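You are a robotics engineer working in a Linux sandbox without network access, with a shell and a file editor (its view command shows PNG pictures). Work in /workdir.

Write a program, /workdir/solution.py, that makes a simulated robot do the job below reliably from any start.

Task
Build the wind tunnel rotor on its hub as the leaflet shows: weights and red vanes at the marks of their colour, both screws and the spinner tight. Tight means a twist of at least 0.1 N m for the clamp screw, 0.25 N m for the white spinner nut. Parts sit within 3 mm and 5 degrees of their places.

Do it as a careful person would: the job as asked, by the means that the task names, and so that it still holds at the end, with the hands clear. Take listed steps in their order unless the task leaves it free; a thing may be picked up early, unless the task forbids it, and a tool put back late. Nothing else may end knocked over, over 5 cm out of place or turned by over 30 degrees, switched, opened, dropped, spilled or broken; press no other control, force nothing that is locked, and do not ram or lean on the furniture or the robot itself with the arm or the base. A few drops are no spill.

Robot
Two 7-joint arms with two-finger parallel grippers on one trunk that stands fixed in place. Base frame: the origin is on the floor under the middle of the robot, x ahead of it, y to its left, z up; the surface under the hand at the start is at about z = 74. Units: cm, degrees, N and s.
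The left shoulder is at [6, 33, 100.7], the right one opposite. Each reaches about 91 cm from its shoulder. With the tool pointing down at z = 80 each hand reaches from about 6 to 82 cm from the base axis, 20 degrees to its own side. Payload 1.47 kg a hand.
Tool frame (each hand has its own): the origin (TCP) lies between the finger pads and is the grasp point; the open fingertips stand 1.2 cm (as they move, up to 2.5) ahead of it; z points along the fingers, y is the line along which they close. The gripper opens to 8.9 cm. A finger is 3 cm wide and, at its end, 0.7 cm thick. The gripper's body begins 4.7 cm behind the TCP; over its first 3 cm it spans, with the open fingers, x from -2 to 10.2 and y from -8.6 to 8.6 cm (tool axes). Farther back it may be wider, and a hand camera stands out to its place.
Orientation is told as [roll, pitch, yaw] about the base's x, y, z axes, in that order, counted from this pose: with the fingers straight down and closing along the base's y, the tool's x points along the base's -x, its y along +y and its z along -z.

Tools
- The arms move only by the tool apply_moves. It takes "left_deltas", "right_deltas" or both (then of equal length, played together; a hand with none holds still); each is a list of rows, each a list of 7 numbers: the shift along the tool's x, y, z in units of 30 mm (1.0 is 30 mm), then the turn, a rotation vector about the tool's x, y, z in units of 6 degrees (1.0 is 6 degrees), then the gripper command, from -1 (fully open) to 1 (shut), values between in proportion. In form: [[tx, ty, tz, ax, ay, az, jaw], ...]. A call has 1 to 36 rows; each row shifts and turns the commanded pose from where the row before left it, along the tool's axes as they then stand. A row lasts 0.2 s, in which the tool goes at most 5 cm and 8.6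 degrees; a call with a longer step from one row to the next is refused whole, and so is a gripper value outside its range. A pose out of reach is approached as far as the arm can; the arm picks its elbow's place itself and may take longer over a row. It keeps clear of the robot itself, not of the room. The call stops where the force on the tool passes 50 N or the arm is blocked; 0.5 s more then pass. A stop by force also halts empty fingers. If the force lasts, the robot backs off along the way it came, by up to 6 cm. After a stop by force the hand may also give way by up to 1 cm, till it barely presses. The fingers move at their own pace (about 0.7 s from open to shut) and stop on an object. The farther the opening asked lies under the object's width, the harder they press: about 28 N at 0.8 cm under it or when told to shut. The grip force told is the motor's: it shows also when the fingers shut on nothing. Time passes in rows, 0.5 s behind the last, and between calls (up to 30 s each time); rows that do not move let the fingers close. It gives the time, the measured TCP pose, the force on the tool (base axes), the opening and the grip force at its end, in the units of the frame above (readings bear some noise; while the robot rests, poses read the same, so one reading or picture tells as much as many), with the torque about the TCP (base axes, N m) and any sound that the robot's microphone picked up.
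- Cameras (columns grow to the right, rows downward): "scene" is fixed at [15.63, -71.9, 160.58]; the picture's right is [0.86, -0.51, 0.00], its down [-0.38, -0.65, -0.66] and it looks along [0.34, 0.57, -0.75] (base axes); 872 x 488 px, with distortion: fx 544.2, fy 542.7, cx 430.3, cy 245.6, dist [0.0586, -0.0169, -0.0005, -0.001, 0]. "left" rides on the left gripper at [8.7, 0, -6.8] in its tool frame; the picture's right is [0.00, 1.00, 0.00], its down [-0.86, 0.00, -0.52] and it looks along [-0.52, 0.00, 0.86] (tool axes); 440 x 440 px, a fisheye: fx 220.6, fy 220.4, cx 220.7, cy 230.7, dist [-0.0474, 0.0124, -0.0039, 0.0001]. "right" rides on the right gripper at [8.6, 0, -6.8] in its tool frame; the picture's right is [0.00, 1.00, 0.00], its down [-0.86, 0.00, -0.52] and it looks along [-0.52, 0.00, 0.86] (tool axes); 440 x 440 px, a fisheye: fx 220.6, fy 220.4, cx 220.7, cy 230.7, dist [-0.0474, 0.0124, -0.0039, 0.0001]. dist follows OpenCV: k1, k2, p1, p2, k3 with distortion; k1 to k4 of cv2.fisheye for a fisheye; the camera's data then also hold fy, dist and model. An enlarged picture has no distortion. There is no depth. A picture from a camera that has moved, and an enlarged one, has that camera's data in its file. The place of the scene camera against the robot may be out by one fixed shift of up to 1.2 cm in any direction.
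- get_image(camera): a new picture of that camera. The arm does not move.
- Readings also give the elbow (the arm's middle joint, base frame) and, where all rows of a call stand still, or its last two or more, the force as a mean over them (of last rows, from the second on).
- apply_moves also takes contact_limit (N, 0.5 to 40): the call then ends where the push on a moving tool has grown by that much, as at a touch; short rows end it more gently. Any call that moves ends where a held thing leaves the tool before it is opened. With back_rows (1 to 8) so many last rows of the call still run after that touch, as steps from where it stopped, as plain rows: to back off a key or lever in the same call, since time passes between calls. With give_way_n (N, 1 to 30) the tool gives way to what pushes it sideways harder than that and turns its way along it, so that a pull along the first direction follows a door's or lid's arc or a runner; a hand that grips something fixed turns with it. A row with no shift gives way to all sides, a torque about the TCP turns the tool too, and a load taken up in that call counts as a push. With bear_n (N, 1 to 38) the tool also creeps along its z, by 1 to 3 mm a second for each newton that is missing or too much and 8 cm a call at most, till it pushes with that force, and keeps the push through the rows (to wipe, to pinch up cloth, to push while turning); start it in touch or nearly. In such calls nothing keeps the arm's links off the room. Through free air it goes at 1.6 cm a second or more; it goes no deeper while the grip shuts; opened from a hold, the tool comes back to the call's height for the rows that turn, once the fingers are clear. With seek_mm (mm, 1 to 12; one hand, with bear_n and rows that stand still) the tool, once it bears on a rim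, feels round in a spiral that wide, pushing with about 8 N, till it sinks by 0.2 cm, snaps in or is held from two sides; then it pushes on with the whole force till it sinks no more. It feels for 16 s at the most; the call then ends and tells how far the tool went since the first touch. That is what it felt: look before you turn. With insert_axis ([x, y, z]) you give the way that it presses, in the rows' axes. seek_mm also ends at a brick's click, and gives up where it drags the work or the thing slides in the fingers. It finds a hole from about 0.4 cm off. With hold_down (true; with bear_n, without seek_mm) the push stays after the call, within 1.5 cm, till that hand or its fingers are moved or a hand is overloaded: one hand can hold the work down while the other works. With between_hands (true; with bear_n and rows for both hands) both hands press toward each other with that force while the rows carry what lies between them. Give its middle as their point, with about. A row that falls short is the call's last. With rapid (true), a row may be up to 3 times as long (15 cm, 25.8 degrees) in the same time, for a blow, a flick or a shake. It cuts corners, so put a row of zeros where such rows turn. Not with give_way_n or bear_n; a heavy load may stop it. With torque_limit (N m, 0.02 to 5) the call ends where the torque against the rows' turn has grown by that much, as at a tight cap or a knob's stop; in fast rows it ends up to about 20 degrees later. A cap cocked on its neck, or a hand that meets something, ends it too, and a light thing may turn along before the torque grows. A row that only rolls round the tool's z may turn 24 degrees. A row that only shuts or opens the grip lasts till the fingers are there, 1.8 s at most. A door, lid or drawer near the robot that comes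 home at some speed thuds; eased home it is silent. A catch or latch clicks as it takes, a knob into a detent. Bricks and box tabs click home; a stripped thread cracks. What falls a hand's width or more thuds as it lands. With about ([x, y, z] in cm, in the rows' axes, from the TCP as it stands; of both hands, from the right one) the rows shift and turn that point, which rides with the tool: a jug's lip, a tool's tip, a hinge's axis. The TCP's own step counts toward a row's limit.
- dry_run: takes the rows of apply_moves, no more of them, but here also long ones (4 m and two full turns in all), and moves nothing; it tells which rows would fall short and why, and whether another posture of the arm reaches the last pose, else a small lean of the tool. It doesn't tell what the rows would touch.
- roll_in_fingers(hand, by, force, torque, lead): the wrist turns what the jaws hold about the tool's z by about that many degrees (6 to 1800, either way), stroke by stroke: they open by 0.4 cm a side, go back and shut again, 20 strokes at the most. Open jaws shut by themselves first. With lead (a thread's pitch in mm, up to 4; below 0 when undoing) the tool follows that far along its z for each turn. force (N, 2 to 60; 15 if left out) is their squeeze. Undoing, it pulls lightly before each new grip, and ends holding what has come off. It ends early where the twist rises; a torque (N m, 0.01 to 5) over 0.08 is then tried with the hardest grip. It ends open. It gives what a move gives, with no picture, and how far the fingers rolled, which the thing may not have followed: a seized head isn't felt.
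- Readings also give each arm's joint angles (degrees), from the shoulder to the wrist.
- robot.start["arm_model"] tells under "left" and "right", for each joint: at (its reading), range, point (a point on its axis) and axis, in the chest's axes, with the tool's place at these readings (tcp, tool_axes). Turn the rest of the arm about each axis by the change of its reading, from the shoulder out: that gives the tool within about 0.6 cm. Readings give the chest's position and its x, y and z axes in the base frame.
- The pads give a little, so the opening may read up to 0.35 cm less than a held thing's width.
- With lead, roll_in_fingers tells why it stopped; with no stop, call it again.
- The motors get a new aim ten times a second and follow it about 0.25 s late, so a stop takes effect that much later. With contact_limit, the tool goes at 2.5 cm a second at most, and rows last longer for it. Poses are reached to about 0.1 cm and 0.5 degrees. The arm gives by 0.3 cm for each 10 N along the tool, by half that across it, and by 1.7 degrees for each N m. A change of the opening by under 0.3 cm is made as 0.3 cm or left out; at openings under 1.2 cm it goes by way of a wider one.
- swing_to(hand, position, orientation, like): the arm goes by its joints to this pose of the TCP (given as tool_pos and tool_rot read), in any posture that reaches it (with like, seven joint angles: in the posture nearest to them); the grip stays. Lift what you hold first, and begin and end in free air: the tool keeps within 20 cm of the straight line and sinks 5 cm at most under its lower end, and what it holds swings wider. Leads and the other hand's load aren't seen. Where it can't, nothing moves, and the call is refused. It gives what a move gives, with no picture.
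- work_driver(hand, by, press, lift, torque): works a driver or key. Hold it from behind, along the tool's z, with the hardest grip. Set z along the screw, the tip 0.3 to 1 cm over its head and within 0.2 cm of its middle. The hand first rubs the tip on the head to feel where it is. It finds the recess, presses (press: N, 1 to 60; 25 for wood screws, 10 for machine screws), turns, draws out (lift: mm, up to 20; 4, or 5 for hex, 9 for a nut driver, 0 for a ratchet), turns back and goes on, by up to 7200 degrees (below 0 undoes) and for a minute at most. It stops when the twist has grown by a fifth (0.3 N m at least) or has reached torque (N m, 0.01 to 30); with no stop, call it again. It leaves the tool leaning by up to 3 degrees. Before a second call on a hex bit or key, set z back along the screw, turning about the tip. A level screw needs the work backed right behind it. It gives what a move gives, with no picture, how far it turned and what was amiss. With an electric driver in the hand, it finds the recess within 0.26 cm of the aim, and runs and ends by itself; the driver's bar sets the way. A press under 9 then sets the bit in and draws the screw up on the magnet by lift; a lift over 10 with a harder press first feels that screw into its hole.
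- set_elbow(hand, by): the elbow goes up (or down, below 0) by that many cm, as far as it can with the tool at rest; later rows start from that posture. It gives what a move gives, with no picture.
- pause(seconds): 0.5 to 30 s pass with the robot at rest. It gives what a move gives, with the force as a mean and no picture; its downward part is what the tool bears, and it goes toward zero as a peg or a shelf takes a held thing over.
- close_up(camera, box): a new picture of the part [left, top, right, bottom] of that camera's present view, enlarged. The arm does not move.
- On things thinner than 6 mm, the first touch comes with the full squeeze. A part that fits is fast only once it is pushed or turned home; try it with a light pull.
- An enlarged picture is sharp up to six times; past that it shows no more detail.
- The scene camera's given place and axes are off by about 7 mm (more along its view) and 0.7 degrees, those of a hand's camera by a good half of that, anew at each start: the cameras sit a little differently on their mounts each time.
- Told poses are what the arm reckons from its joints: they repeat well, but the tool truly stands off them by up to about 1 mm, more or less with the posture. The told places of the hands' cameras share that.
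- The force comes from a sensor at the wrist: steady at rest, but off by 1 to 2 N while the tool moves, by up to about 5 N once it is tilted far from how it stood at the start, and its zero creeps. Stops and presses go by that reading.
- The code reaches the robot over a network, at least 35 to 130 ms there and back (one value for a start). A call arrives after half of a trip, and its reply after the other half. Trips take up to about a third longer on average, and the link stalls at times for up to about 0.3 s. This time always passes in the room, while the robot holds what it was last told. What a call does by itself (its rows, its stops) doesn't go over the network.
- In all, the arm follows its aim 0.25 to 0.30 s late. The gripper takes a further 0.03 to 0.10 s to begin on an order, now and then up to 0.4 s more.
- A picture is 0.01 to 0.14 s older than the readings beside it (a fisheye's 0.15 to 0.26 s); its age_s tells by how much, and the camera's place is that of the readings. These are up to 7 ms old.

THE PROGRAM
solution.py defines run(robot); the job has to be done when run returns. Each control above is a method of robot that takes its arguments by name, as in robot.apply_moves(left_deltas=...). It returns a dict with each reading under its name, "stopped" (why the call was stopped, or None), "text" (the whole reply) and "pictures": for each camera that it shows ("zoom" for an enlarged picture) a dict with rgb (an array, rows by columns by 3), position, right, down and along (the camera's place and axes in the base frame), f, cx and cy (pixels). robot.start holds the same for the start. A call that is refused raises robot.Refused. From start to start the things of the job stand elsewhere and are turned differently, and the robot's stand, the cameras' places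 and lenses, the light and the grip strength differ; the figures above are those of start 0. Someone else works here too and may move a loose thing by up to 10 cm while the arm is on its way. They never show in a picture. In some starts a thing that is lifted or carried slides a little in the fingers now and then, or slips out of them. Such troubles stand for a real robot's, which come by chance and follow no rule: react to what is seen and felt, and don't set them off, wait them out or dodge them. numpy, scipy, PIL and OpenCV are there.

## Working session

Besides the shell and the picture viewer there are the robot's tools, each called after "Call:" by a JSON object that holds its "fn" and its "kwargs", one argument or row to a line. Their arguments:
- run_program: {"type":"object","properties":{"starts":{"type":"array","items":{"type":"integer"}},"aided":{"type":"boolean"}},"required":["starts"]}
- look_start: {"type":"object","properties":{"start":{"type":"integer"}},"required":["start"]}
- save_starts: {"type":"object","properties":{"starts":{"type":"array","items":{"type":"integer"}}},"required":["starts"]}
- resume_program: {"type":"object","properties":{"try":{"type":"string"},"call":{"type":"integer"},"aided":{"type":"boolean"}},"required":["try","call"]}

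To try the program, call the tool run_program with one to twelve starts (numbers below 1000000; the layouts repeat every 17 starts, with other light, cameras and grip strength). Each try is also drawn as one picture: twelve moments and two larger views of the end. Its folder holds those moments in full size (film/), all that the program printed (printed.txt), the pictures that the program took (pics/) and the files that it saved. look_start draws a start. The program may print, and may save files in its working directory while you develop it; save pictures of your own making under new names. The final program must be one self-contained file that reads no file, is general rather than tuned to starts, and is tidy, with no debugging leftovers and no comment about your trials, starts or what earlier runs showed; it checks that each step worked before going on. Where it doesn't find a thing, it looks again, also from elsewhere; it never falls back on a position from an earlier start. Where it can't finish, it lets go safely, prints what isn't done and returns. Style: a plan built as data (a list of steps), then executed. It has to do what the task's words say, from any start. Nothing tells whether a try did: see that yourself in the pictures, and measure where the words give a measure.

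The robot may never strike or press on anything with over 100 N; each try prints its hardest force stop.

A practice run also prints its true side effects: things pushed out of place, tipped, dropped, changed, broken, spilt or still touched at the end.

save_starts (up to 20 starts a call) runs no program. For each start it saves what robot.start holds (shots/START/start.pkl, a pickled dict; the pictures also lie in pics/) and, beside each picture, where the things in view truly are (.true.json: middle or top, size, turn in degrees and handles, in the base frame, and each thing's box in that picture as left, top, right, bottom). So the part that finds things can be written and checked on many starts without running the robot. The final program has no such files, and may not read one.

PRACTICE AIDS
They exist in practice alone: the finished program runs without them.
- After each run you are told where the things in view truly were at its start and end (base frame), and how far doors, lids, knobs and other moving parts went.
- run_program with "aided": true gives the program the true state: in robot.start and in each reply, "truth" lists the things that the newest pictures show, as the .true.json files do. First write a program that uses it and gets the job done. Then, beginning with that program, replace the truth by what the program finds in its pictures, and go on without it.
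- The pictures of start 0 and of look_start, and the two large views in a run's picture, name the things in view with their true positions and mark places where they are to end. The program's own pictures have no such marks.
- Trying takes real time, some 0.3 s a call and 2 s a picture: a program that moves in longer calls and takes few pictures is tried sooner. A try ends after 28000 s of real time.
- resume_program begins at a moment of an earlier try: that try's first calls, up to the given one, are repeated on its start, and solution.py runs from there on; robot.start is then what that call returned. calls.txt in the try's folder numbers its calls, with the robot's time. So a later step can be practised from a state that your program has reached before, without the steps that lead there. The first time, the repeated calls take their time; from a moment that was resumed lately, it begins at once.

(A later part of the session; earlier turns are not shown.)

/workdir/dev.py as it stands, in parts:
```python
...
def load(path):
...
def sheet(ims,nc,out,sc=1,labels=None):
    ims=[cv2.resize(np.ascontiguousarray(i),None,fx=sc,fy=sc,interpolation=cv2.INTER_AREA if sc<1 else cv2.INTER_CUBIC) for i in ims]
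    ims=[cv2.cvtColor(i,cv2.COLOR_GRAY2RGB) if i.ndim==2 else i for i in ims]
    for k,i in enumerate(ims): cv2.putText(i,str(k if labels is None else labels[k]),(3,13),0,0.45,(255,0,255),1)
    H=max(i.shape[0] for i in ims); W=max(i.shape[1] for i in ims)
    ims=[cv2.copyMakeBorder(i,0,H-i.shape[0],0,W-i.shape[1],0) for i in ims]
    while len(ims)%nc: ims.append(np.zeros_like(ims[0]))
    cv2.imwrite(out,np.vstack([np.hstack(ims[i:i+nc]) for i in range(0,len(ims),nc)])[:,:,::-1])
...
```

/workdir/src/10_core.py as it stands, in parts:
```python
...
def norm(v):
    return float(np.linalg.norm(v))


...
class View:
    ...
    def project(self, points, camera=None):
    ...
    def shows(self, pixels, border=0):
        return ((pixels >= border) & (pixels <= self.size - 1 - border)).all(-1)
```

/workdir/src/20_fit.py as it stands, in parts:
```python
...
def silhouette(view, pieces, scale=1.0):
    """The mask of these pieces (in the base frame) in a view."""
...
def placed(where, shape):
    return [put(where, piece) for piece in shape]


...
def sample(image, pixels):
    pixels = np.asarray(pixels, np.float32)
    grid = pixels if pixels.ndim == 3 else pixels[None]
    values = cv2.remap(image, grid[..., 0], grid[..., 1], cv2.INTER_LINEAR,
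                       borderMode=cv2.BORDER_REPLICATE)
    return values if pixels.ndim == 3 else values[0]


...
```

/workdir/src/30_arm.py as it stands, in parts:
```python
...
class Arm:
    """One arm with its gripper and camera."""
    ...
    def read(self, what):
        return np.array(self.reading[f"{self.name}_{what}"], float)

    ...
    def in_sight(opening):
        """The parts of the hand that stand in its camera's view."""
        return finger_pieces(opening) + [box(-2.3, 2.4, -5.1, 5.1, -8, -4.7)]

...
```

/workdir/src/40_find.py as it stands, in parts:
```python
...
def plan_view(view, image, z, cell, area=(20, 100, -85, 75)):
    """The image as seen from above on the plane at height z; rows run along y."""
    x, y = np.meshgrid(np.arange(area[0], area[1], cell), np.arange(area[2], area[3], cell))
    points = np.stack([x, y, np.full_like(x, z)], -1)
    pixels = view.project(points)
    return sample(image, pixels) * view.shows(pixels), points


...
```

View /workdir/start0/pics/000_scene.png

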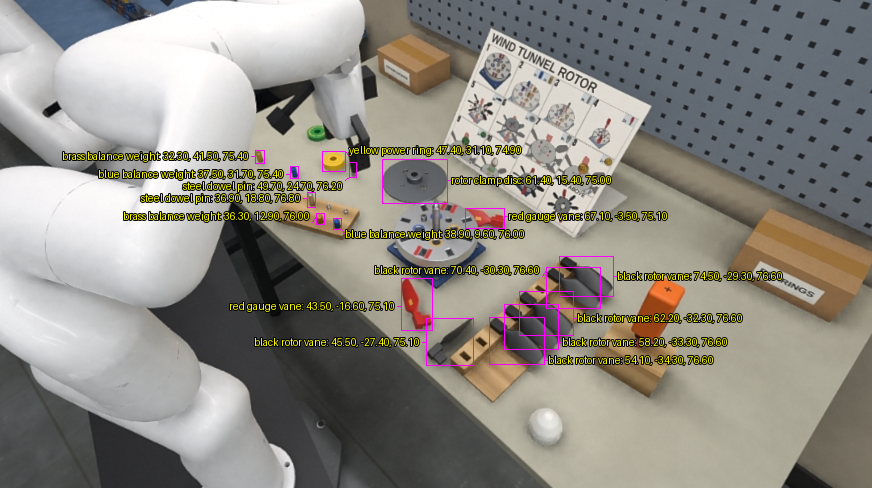

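Call:
{"fn": "run_program", "kwargs": {
  "starts": [12,13,14,15,16],
  "aided": true
}}

```text
start 12: the program ran to its end; ended at 81 s after 52 calls; force stops 0; side effects: none; picture: runs/007_start12/film.png
truly, at the start (base frame, cm): brass balance weight middle [59.5, 21.7, 75.4], turned 122.0 degrees; brass balance weight middle [46.4, -8.3, 75.4], turned 15.0 degrees; blue balance weight middle [40.7, 11.9, 75.4], turned -152.0 degrees; blue balance weight middle [40.4, -0.8, 75.4], turned -53.0 degrees; steel dowel pin middle [58.8, 1.1, 76.2], turned -43.0 degrees; steel dowel pin middle [52.0, 9.3, 76.8], turned 172.0 degrees; black rotor vane middle [42.6, -55.8, 76.6], turned -93.0 degrees; black rotor vane middle [55.2, -56.5, 76.6], turned -93.0 degrees; red gauge vane middle [34.2, -55.4, 76.6], turned -93.0 degrees; black rotor vane middle [35.1, -37.0, 75.1], turned 142.0 degrees; black rotor vane middle [65.3, -63.0, 75.1], turned -108.0 degrees; black rotor vane middle [38.4, -55.6, 76.6], turned -93.0 degrees; red gauge vane middle [51.0, -56.3, 76.6], turned -93.0 degrees; black rotor vane middle [30.0, -55.1, 76.6], turned -93.0 degrees; rotor clamp disc middle [69.4, -12.3, 75.0], turned 1.0 degrees; yellow power ring middle [39.6, -16.5, 74.9], turned -175.0 degrees
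truly, at the end (base frame, cm): brass balance weight middle [59.5, 21.7, 75.4], turned 122.0 degrees; brass balance weight middle [46.4, -8.3, 75.4], turned 15.0 degrees; blue balance weight middle [40.7, 11.9, 75.4], turned -152.0 degrees; blue balance weight middle [40.4, -0.8, 75.4], turned -53.0 degrees; steel dowel pin middle [58.8, 1.1, 76.2], turned -43.0 degrees; steel dowel pin middle [52.0, 9.3, 76.8], turned 172.0 degrees; black rotor vane middle [42.6, -55.8, 76.6], turned -93.0 degrees; black rotor vane middle [55.2, -56.5, 76.6], turned -93.0 degrees; red gauge vane middle [34.2, -55.4, 76.6], turned -93.0 degrees; black rotor vane middle [35.1, -37.0, 75.1], turned 142.0 degrees; black rotor vane middle [65.3, -63.0, 75.1], turned -108.0 degrees; black rotor vane middle [38.4, -55.6, 76.6], turned -93.0 degrees; red gauge vane middle [51.0, -56.3, 76.6], turned -93.0 degrees; black rotor vane middle [30.0, -55.1, 76.6], turned -93.0 degrees; rotor clamp disc middle [69.4, -12.3, 75.0], turned 1.0 degrees; yellow power ring middle [39.6, -16.5, 74.9], turned -175.0 degrees
True
True
left [ 52.08 -27.97  80.57] 10.06 0.98 [-0.29 -0.3  -0.25] [0.03 0.32 0.45]
none
none
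right [ 52.01 -27.85  80.57] 10.25 1.00 [-0.07  0.15  0.31] [ 0.06 -0.21 -0.39]

start 13: the program ran to its end; ended at 84 s after 56 calls; force stops 0; side effects: none; picture: runs/007_start13/film.png
truly, at the start (base frame, cm): brass balance weight middle [40.1, 37.3, 75.4], turned -8.0 degrees; brass balance weight middle [39.0, 15.9, 76.0], turned -79.0 degrees; blue balance weight middle [33.0, 22.2, 75.4], turned 111.0 degrees; blue balance weight middle [34.6, 4.8, 75.4], turned -165.0 degrees; steel dowel pin middle [31.8, 28.0, 76.2], turned 165.0 degrees; steel dowel pin middle [42.3, 20.8, 76.8], turned -79.0 degrees; black rotor vane middle [59.2, -35.8, 76.6], turned -80.0 degrees; black rotor vane middle [71.6, -33.5, 76.6], turned -80.0 degrees; red gauge vane middle [50.9, -37.3, 76.6], turned -80.0 degrees; black rotor vane middle [63.3, -35.0, 76.6], turned -80.0 degrees; black rotor vane middle [89.7, -30.2, 75.1], turned 16.0 degrees; black rotor vane middle [55.0, -36.5, 76.6], turned -80.0 degrees; red gauge vane middle [75.0, -17.9, 75.1], turned -72.0 degrees; black rotor vane middle [49.6, -24.1, 75.1], turned -32.0 degrees; rotor clamp disc middle [63.2, 14.1, 75.0], turned 77.0 degrees; yellow power ring middle [51.7, 31.8, 74.9], turned -10.0 degrees
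truly, at the end (base frame, cm): brass balance weight middle [40.1, 37.3, 75.4], turned -8.0 degrees; brass balance weight middle [39.0, 15.9, 76.0], turned -79.0 degrees; blue balance weight middle [33.0, 22.2, 75.4], turned 111.0 degrees; blue balance weight middle [34.6, 4.8, 75.4], turned -165.0 degrees; steel dowel pin middle [31.8, 28.0, 76.2], turned 165.0 degrees; steel dowel pin middle [42.3, 20.8, 76.8], turned -79.0 degrees; black rotor vane middle [59.2, -35.8, 76.6], turned -80.0 degrees; black rotor vane middle [71.6, -33.5, 76.6], turned -80.0 degrees; red gauge vane middle [50.9, -37.3, 76.6], turned -80.0 degrees; black rotor vane middle [63.3, -35.0, 76.6], turned -80.0 degrees; black rotor vane middle [89.7, -30.2, 75.1], turned 16.0 degrees; black rotor vane middle [55.0, -36.5, 76.6], turned -80.0 degrees; red gauge vane middle [75.0, -17.9, 75.1], turned -72.0 degrees; black rotor vane middle [49.6, -24.1, 75.1], turned -32.0 degrees; rotor clamp disc middle [63.2, 14.1, 75.0], turned 77.0 degrees; yellow power ring middle [51.7, 31.8, 74.9], turned -10.0 degrees
True
True
left [56.47 -8.89 80.7 ] 32.68 0.99 [0.37 0.14 0.02] [-0.05  0.02  0.13]
right [56.45 -8.99 80.61] 33.11 0.99 [-0.03  0.16 -0.37] [ 0.02 -0.25 -0.26]

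start 14: the program ran to its end; ended at 80 s after 52 calls; force stops 0; side effects: none; picture: runs/007_start14/film.png
truly, at the start (base frame, cm): brass balance weight middle [41.5, 24.3, 75.4], turned 15.0 degrees; brass balance weight middle [39.0, 1.0, 75.4], turned 40.0 degrees; blue balance weight middle [40.1, 19.8, 75.4], turned 17.0 degrees; blue balance weight middle [40.2, -3.6, 75.4], turned -86.0 degrees; steel dowel pin middle [48.3, 21.2, 76.2], turned 144.0 degrees; steel dowel pin middle [46.6, 14.0, 76.8], turned -105.0 degrees; black rotor vane middle [37.2, -45.7, 76.6], turned -107.0 degrees; black rotor vane middle [64.5, -29.7, 75.1], turned 93.0 degrees; red gauge vane middle [29.1, -43.2, 76.6], turned -107.0 degrees; black rotor vane middle [41.2, -46.9, 76.6], turned -107.0 degrees; black rotor vane middle [71.1, -50.7, 75.1], turned -58.0 degrees; black rotor vane middle [33.1, -44.4, 76.6], turned -107.0 degrees; red gauge vane middle [45.2, -48.1, 76.6], turned -107.0 degrees; black rotor vane middle [40.5, -28.3, 75.1], turned -27.0 degrees; rotor clamp disc middle [66.7, 19.6, 75.0], turned -69.0 degrees; yellow power ring middle [60.8, 1.1, 74.9], turned -80.0 degrees
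truly, at the end (base frame, cm): brass balance weight middle [41.5, 24.3, 75.4], turned 15.0 degrees; brass balance weight middle [39.0, 1.0, 75.4], turned 40.0 degrees; blue balance weight middle [40.1, 19.8, 75.4], turned 17.0 degrees; blue balance weight middle [40.2, -3.6, 75.4], turned -86.0 degrees; steel dowel pin middle [48.3, 21.2, 76.2], turned 144.0 degrees; steel dowel pin middle [46.6, 14.0, 76.8], turned -105.0 degrees; black rotor vane middle [37.2, -45.7, 76.6], turned -107.0 degrees; black rotor vane middle [64.5, -29.7, 75.1], turned 93.0 degrees; red gauge vane middle [29.1, -43.2, 76.6], turned -107.0 degrees; black rotor vane middle [41.2, -46.9, 76.6], turned -107.0 degrees; black rotor vane middle [71.1, -50.7, 75.1], turned -58.0 degrees; black rotor vane middle [33.1, -44.4, 76.6], turned -107.0 degrees; red gauge vane middle [45.2, -48.1, 76.6], turned -107.0 degrees; black rotor vane middle [40.5, -28.3, 75.1], turned -27.0 degrees; rotor clamp disc middle [66.7, 19.6, 75.0], turned -69.0 degrees; yellow power ring middle [60.8, 1.1, 74.9], turned -80.0 degrees
True
True
left [ 48.57 -19.17  80.62] 7.85 1.00 [-0.1   0.06  0.15] [ 0.31  0.05 -0.66]
none
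none
right [ 48.59 -19.13  80.57] 7.69 0.99 [-0.11  0.08 -0.63] [-0.06  0.21  0.14]

start 15: the program ran to its end; ended at 86 s after 56 calls; force stops 0; side effects: none; picture: runs/007_start15/film.png
truly, at the start (base frame, cm): brass balance weight middle [39.4, 29.5, 75.4], turned 163.0 degrees; brass balance weight middle [45.0, 3.8, 75.4], turned 99.0 degrees; blue balance weight middle [40.6, 18.7, 76.0], turned -74.0 degrees; blue balance weight middle [42.9, 10.6, 76.0], turned -74.0 degrees; steel dowel pin middle [40.7, 33.2, 76.2], turned -12.0 degrees; steel dowel pin middle [44.6, 19.8, 76.8], turned -74.0 degrees; black rotor vane middle [49.1, -24.0, 75.1], turned 99.0 degrees; black rotor vane middle [70.0, -36.3, 76.6], turned -81.0 degrees; red gauge vane middle [49.3, -39.7, 76.6], turned -81.0 degrees; black rotor vane middle [71.2, -14.6, 75.1], turned 21.0 degrees; black rotor vane middle [76.8, -25.3, 75.1], turned 98.0 degrees; black rotor vane middle [53.4, -39.0, 76.6], turned -81.0 degrees; red gauge vane middle [65.9, -37.0, 76.6], turned -81.0 degrees; black rotor vane middle [45.2, -40.4, 76.6], turned -81.0 degrees; rotor clamp disc middle [59.6, 16.9, 75.0], turned 89.0 degrees; yellow power ring middle [49.5, 32.2, 74.9], turned -68.0 degrees
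truly, at the end (base frame, cm): brass balance weight middle [39.4, 29.5, 75.4], turned 163.0 degrees; brass balance weight middle [45.0, 3.8, 75.4], turned 99.0 degrees; blue balance weight middle [40.6, 18.7, 76.0], turned -74.0 degrees; blue balance weight middle [42.9, 10.6, 76.0], turned -74.0 degrees; steel dowel pin middle [40.7, 33.2, 76.2], turned -12.0 degrees; steel dowel pin middle [44.6, 19.8, 76.8], turned -74.0 degrees; black rotor vane middle [49.1, -24.0, 75.1], turned 99.0 degrees; black rotor vane middle [70.0, -36.3, 76.6], turned -81.0 degrees; red gauge vane middle [49.3, -39.7, 76.6], turned -81.0 degrees; black rotor vane middle [71.2, -14.6, 75.1], turned 21.0 degrees; black rotor vane middle [76.8, -25.3, 75.1], turned 98.0 degrees; black rotor vane middle [53.4, -39.0, 76.6], turned -81.0 degrees; red gauge vane middle [65.9, -37.0, 76.6], turned -81.0 degrees; black rotor vane middle [45.2, -40.4, 76.6], turned -81.0 degrees; rotor clamp disc middle [59.6, 16.9, 75.0], turned 89.0 degrees; yellow power ring middle [49.5, 32.2, 74.9], turned -68.0 degrees
True
True
left [56.92 -7.95 80.46] 29.10 0.90 [ 0.01 -0.74  0.09] [ 0.15  0.17 -0.01]
right [57.01 -8.04 80.62] 29.84 0.85 [ 0.06  0.36 -0.47] [-0.48  0.41 -0.66]

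start 16: the program ran to its end; ended at 85 s after 56 calls; force stops 0; side effects: none; picture: runs/007_start16/film.png
truly, at the start (base frame, cm): brass balance weight middle [29.9, 32.9, 75.4], turned 117.0 degrees; brass balance weight middle [30.9, 22.5, 75.4], turned 152.0 degrees; blue balance weight middle [29.9, 27.3, 75.4], turned -134.0 degrees; blue balance weight middle [37.4, 8.4, 75.4], turned -46.0 degrees; steel dowel pin middle [40.5, 31.6, 76.8], turned -90.0 degrees; steel dowel pin middle [40.5, 27.4, 76.8], turned -90.0 degrees; black rotor vane middle [50.0, -30.1, 76.6], turned -84.0 degrees; black rotor vane middle [69.7, -31.2, 75.2], turned 2.0 degrees; red gauge vane middle [41.7, -31.1, 76.6], turned -84.0 degrees; black rotor vane middle [54.2, -29.7, 76.6], turned -84.0 degrees; black rotor vane middle [67.9, -12.3, 75.1], turned 16.0 degrees; black rotor vane middle [39.8, -12.9, 75.1], turned 164.0 degrees; red gauge vane middle [58.4, -29.2, 76.6], turned -84.0 degrees; black rotor vane middle [42.2, -19.1, 75.1], turned -16.0 degrees; rotor clamp disc middle [57.8, 19.7, 75.0], turned 139.0 degrees; yellow power ring middle [41.9, 48.1, 74.9], turned -148.0 degrees
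truly, at the end (base frame, cm): brass balance weight middle [29.9, 32.9, 75.4], turned 117.0 degrees; brass balance weight middle [30.9, 22.5, 75.4], turned 152.0 degrees; blue balance weight middle [29.9, 27.3, 75.4], turned -134.0 degrees; blue balance weight middle [37.4, 8.4, 75.4], turned -46.0 degrees; steel dowel pin middle [40.5, 31.6, 76.8], turned -90.0 degrees; steel dowel pin middle [40.5, 27.4, 76.8], turned -90.0 degrees; black rotor vane middle [50.0, -30.1, 76.6], turned -84.0 degrees; black rotor vane middle [69.7, -31.2, 75.2], turned 2.0 degrees; red gauge vane middle [41.7, -31.1, 76.6], turned -84.0 degrees; black rotor vane middle [54.2, -29.7, 76.6], turned -84.0 degrees; black rotor vane middle [67.9, -12.3, 75.1], turned 16.0 degrees; black rotor vane middle [39.8, -12.9, 75.1], turned 164.0 degrees; red gauge vane middle [58.4, -29.2, 76.6], turned -84.0 degrees; black rotor vane middle [42.2, -19.1, 75.1], turned -16.0 degrees; rotor clamp disc middle [57.8, 19.7, 75.0], turned 139.0 degrees; yellow power ring middle [41.9, 48.1, 74.9], turned -148.0 degrees
True
True
left [50.6  -1.9  80.67] 26.05 0.97 [-0.13 -0.24 -1.31] [-0.12 -0.04 -0.34]
right [50.73 -1.84 80.6 ] 25.65 0.96 [-0.28 -0.47 -0.05] [-0.26  0.26  0.34]
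```

```bash
cd /workdir && mkdir -p data && for i in 0 1 2 3 4 5 6 7 8 9 10 11; do cp runs/006_start$i/shots.pkl data/s$i.pkl; done; for i in 12 13 14 15 16; do cp runs/007_start$i/shots.pkl data/s$i.pkl; done; du -sh data; cat > mosaic.py <<'E'
exec(open('dev.py').read())
def mosaic(n,cell=0.12,area=(18,100,-85,65)):
    vs=[v for v in load(f'data/s{n}.pkl') if v.tag.startswith('survey')]
    best=None
    for v in vs:
        im,pts=plan_view(v,v.rgb[...,0].astype(np.float32),74.5,cell,area)
        px=v.project(pts)
        im=sample(v.rgb,px)
        fingers=silhouette(v,placed(v.tool,Arm.in_sight(v.width)))
        d=np.linalg.norm(pts-v.eye,axis=-1)
        sc=np.where(v.shows(px)&(sample(fingers,px)==0),-d,-1e9)
        if best is None: best=sc.copy(); out=im*(sc>-1e8)[...,None]
        else:
            m=sc>best; out[m]=im[m]; best=np.maximum(best,sc)
    return np.ascontiguousarray(out.transpose(1,0,2)[::-1,::-1]).astype(np.uint8)
if __name__=='__main__':
    ns=[int(a) for a in sys.argv[1:]]
    sheet([mosaic(n) for n in ns],1,'v/mos.png',1,ns)
E
python3 mosaic.py 2 8
```

```text
112M	data
```

View /workdir/v/mos.png

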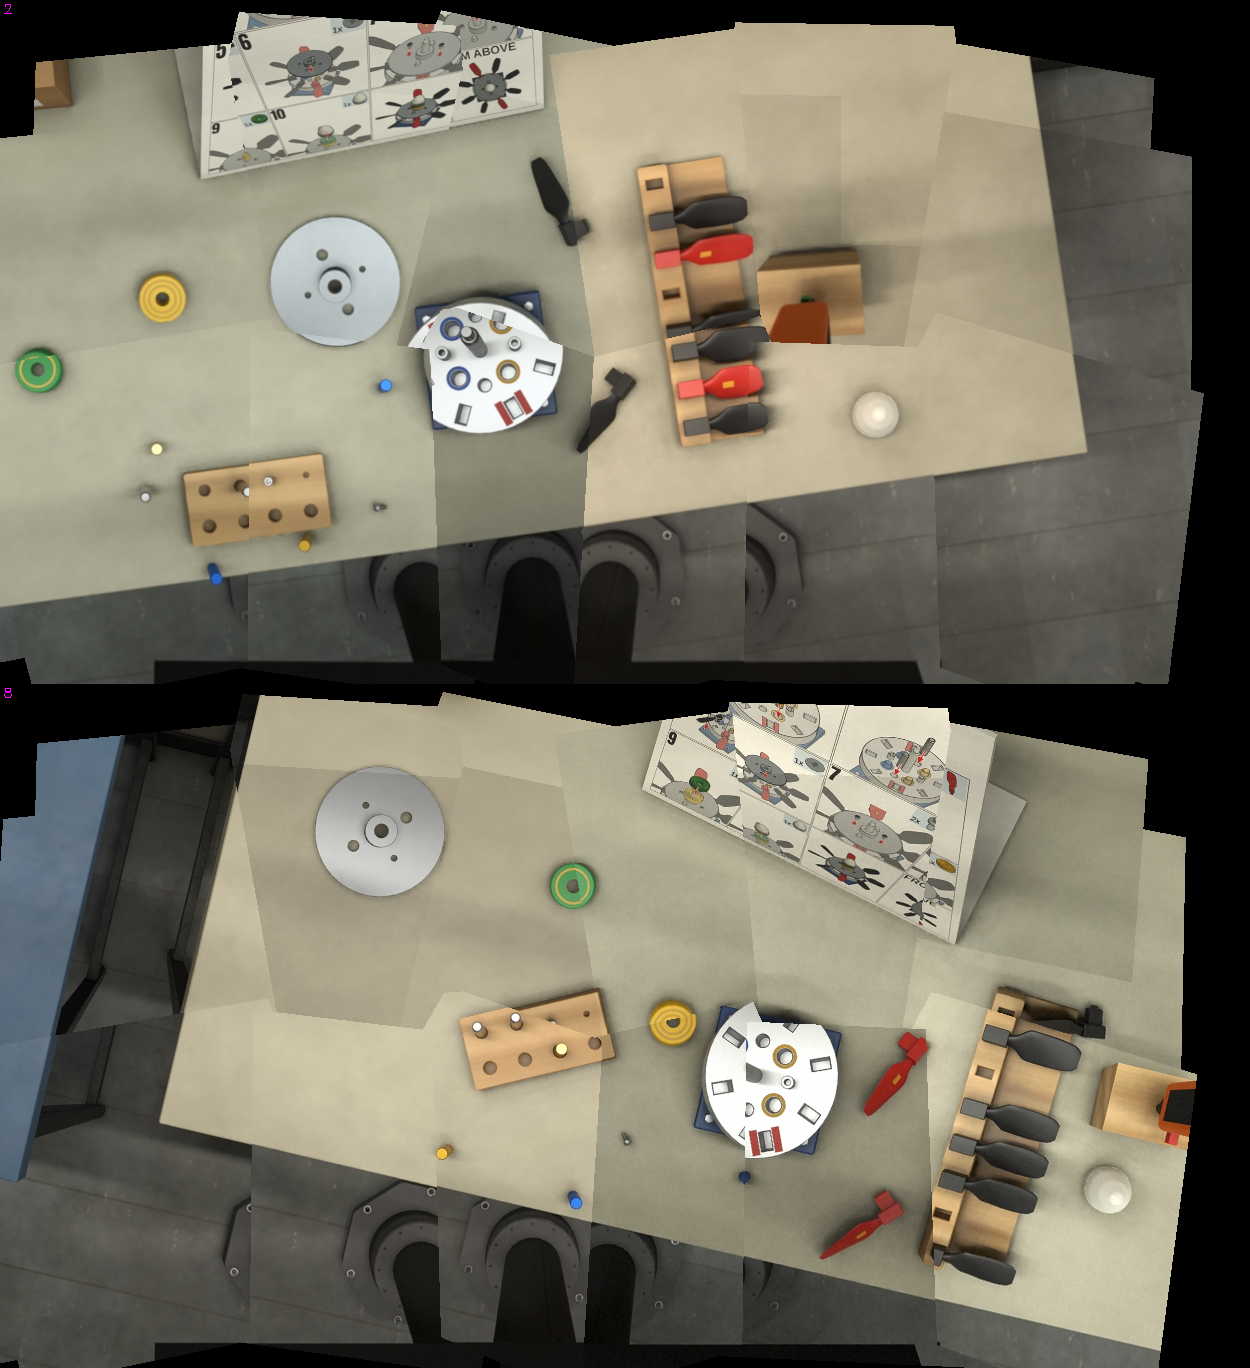

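```bash
cd /workdir && cat > mos2.py <<'E'
exec(open('mosaic.py').read().split("if __name__")[0])
ns=[0,1,3,4,5,6,7,9]
sheet([mosaic(n,0.17,(22,98,-85,65)) for n in ns],2,'v/mosA.png',1,ns)
ns=[10,11,12,13,14,15,16]
sheet([mosaic(n,0.17,(22,98,-85,65)) for n in ns],2,'v/mosB.png',1,ns)
E
python3 mos2.py
```

```text
(no output)
```

View /workdir/v/mosA.png

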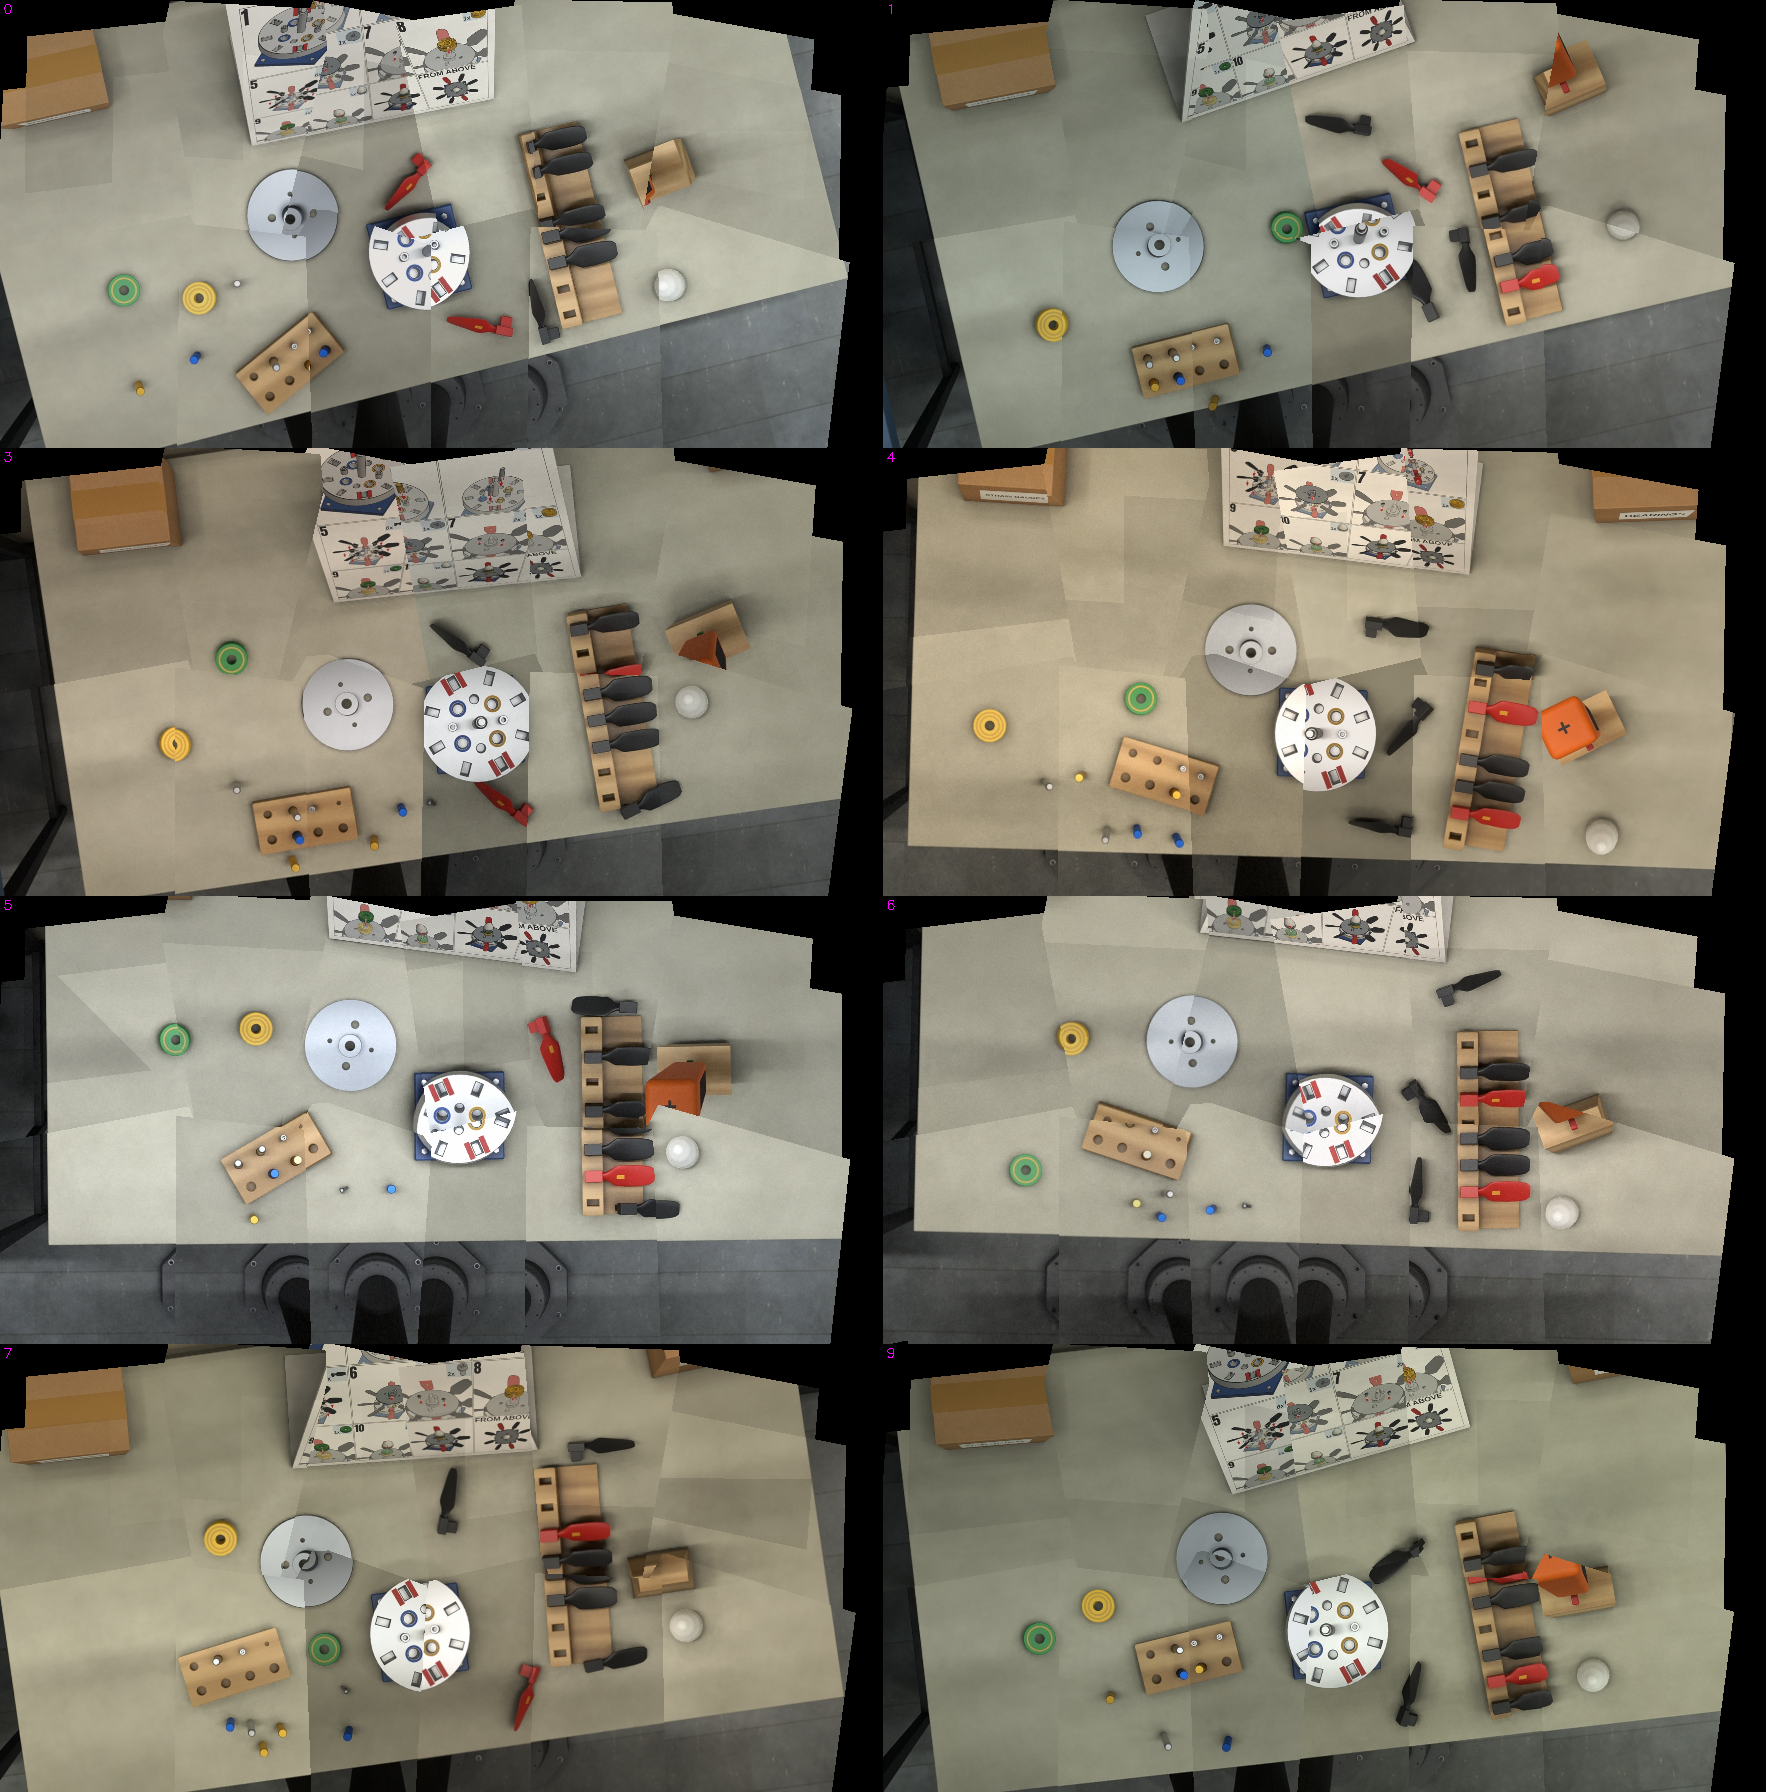

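View /workdir/v/mosB.png

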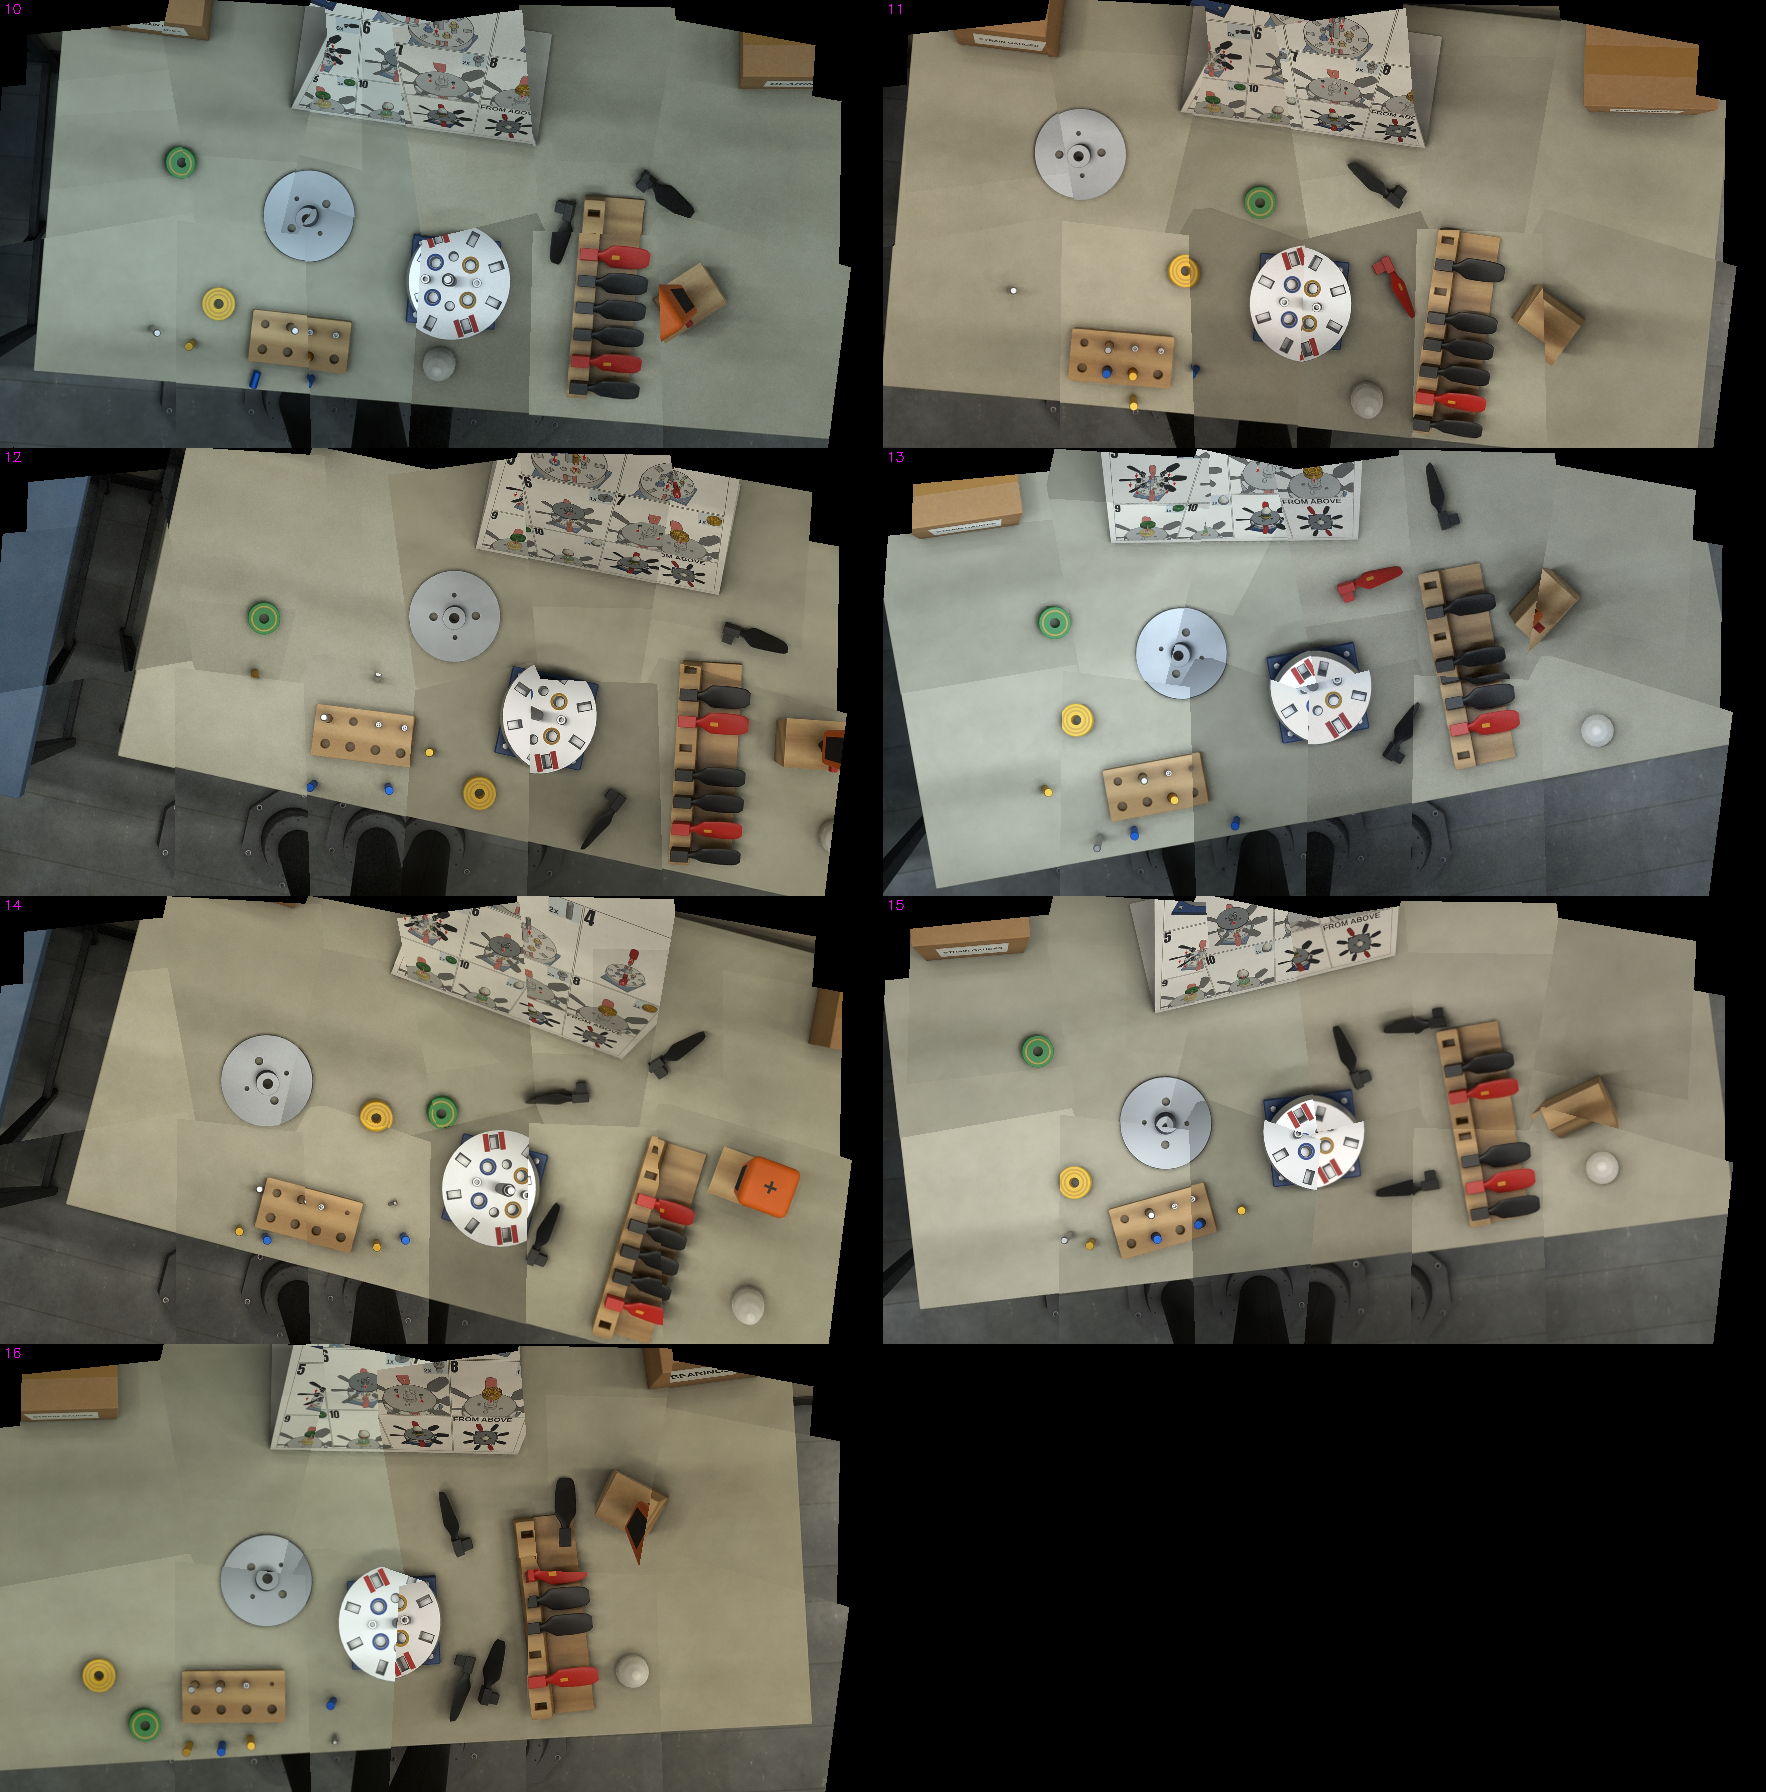

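```bash
cd /workdir && cat > t1.py <<'E'
exec(open('dev.py').read())
def bench_colour(view):
    small=cv2.resize(view.rgb,(110,110),interpolation=cv2.INTER_AREA).astype(np.float32)
    grey=small.mean(-1)
    even=cv2.morphologyEx(grey,cv2.MORPH_GRADIENT,np.ones((5,5)))<0.1*grey
    bright=even&(grey>0.65*np.percentile(grey[even],90))
    return np.median(small[bright],0),bright.mean()
for n in (2,3,8,10):
    vs=[v for v in load(f'data/s{n}.pkl') if v.tag.startswith('survey')]
    print(n,' | '.join('%s %3.0f %.2f %.2f %.1f'%(v.hand[0],c[1],c[0]/c[1],c[2]/c[1],s) for v in vs for c,s in [bench_colour(v)]))
vs=[v for v in load(f'data/s3.pkl') if v.tag.startswith('survey')]
sheet([v.rgb for v in vs],6,'v/a.png',0.68,[v.hand[0]+v.tag[6:] for v in vs])
E
python3 t1.py
```

```text
2 l 181 1.01 0.87 0.6 | l 168 1.01 0.87 0.7 | l 160 1.01 0.86 0.7 | l 173 1.01 0.87 0.5 | l 167 1.01 0.87 0.4 | l 162 1.01 0.87 0.4 | l 169 1.01 0.87 0.6 | l 130 1.02 0.85 0.3 | l 184 1.01 0.87 0.4 | r 175 1.07 0.83 0.3 | r 160 1.08 0.82 0.5 | r 176 1.07 0.82 0.5 | r 162 1.07 0.83 0.6 | r 175 1.07 0.83 0.9 | r 182 1.07 0.84 0.4 | r 183 1.07 0.84 0.7 | r 190 1.07 0.84 0.3 | r 184 1.07 0.84 0.3
3 l 164 1.07 0.86 0.5 | l 135 1.08 0.85 0.6 | l 117 1.22 0.83 0.7 | l 141 1.08 0.85 0.7 | l 129 1.09 0.84 0.7 | l 148 1.07 0.86 0.4 | l 150 1.07 0.88 0.3 | l 160 1.07 0.87 0.4 | l 163 1.07 0.86 0.6 | r 149 1.02 0.89 0.4 | r 143 1.02 0.87 0.6 | r 145 1.02 0.88 0.8 | r 143 1.01 0.87 0.4 | r 135 1.02 0.88 0.6 | r 145 1.01 0.88 0.3 | r 167 1.02 0.94 0.3 | r 194 0.99 1.00 0.1 | r 161 1.02 0.89 0.2
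8 l 184 1.05 0.85 0.2 | l 180 1.05 0.85 0.4 | l 183 1.05 0.85 0.2 | l 160 1.06 0.86 0.7 | l 174 1.06 0.85 0.7 | l 166 1.05 0.85 0.7 | l 184 1.05 0.85 0.8 | l 189 1.05 0.85 0.4 | l 193 1.05 0.85 0.4 | r 195 1.03 0.86 0.3 | r 167 1.02 0.85 0.5 | r 146 1.03 0.85 0.6 | r 178 1.02 0.85 0.3 | r 220 1.03 0.90 0.3 | r 173 1.02 0.86 0.6 | r 174 1.02 0.85 0.7 | r 152 1.03 0.85 0.4 | r 253 1.00 0.98 0.0
10 l 161 0.91 0.93 0.5 | l 152 0.91 0.93 0.7 | l 143 0.92 0.92 0.7 | l 151 0.91 0.93 0.7 | l 132 0.92 0.92 0.7 | l 143 0.92 0.93 0.5 | l 156 0.92 0.92 0.4 | l 145 0.91 0.93 0.3 | l 160 0.91 0.93 0.4 | r 132 0.95 0.89 0.6 | r 125 0.95 0.90 0.7 | r 122 0.96 0.89 0.8 | r 127 0.94 0.90 0.6 | r 118 0.95 0.89 0.8 | r 150 0.95 0.91 0.4 | r 162 0.96 0.96 0.3 | r 213 0.92 1.03 0.0 | r 139 0.95 0.90 0.3
```

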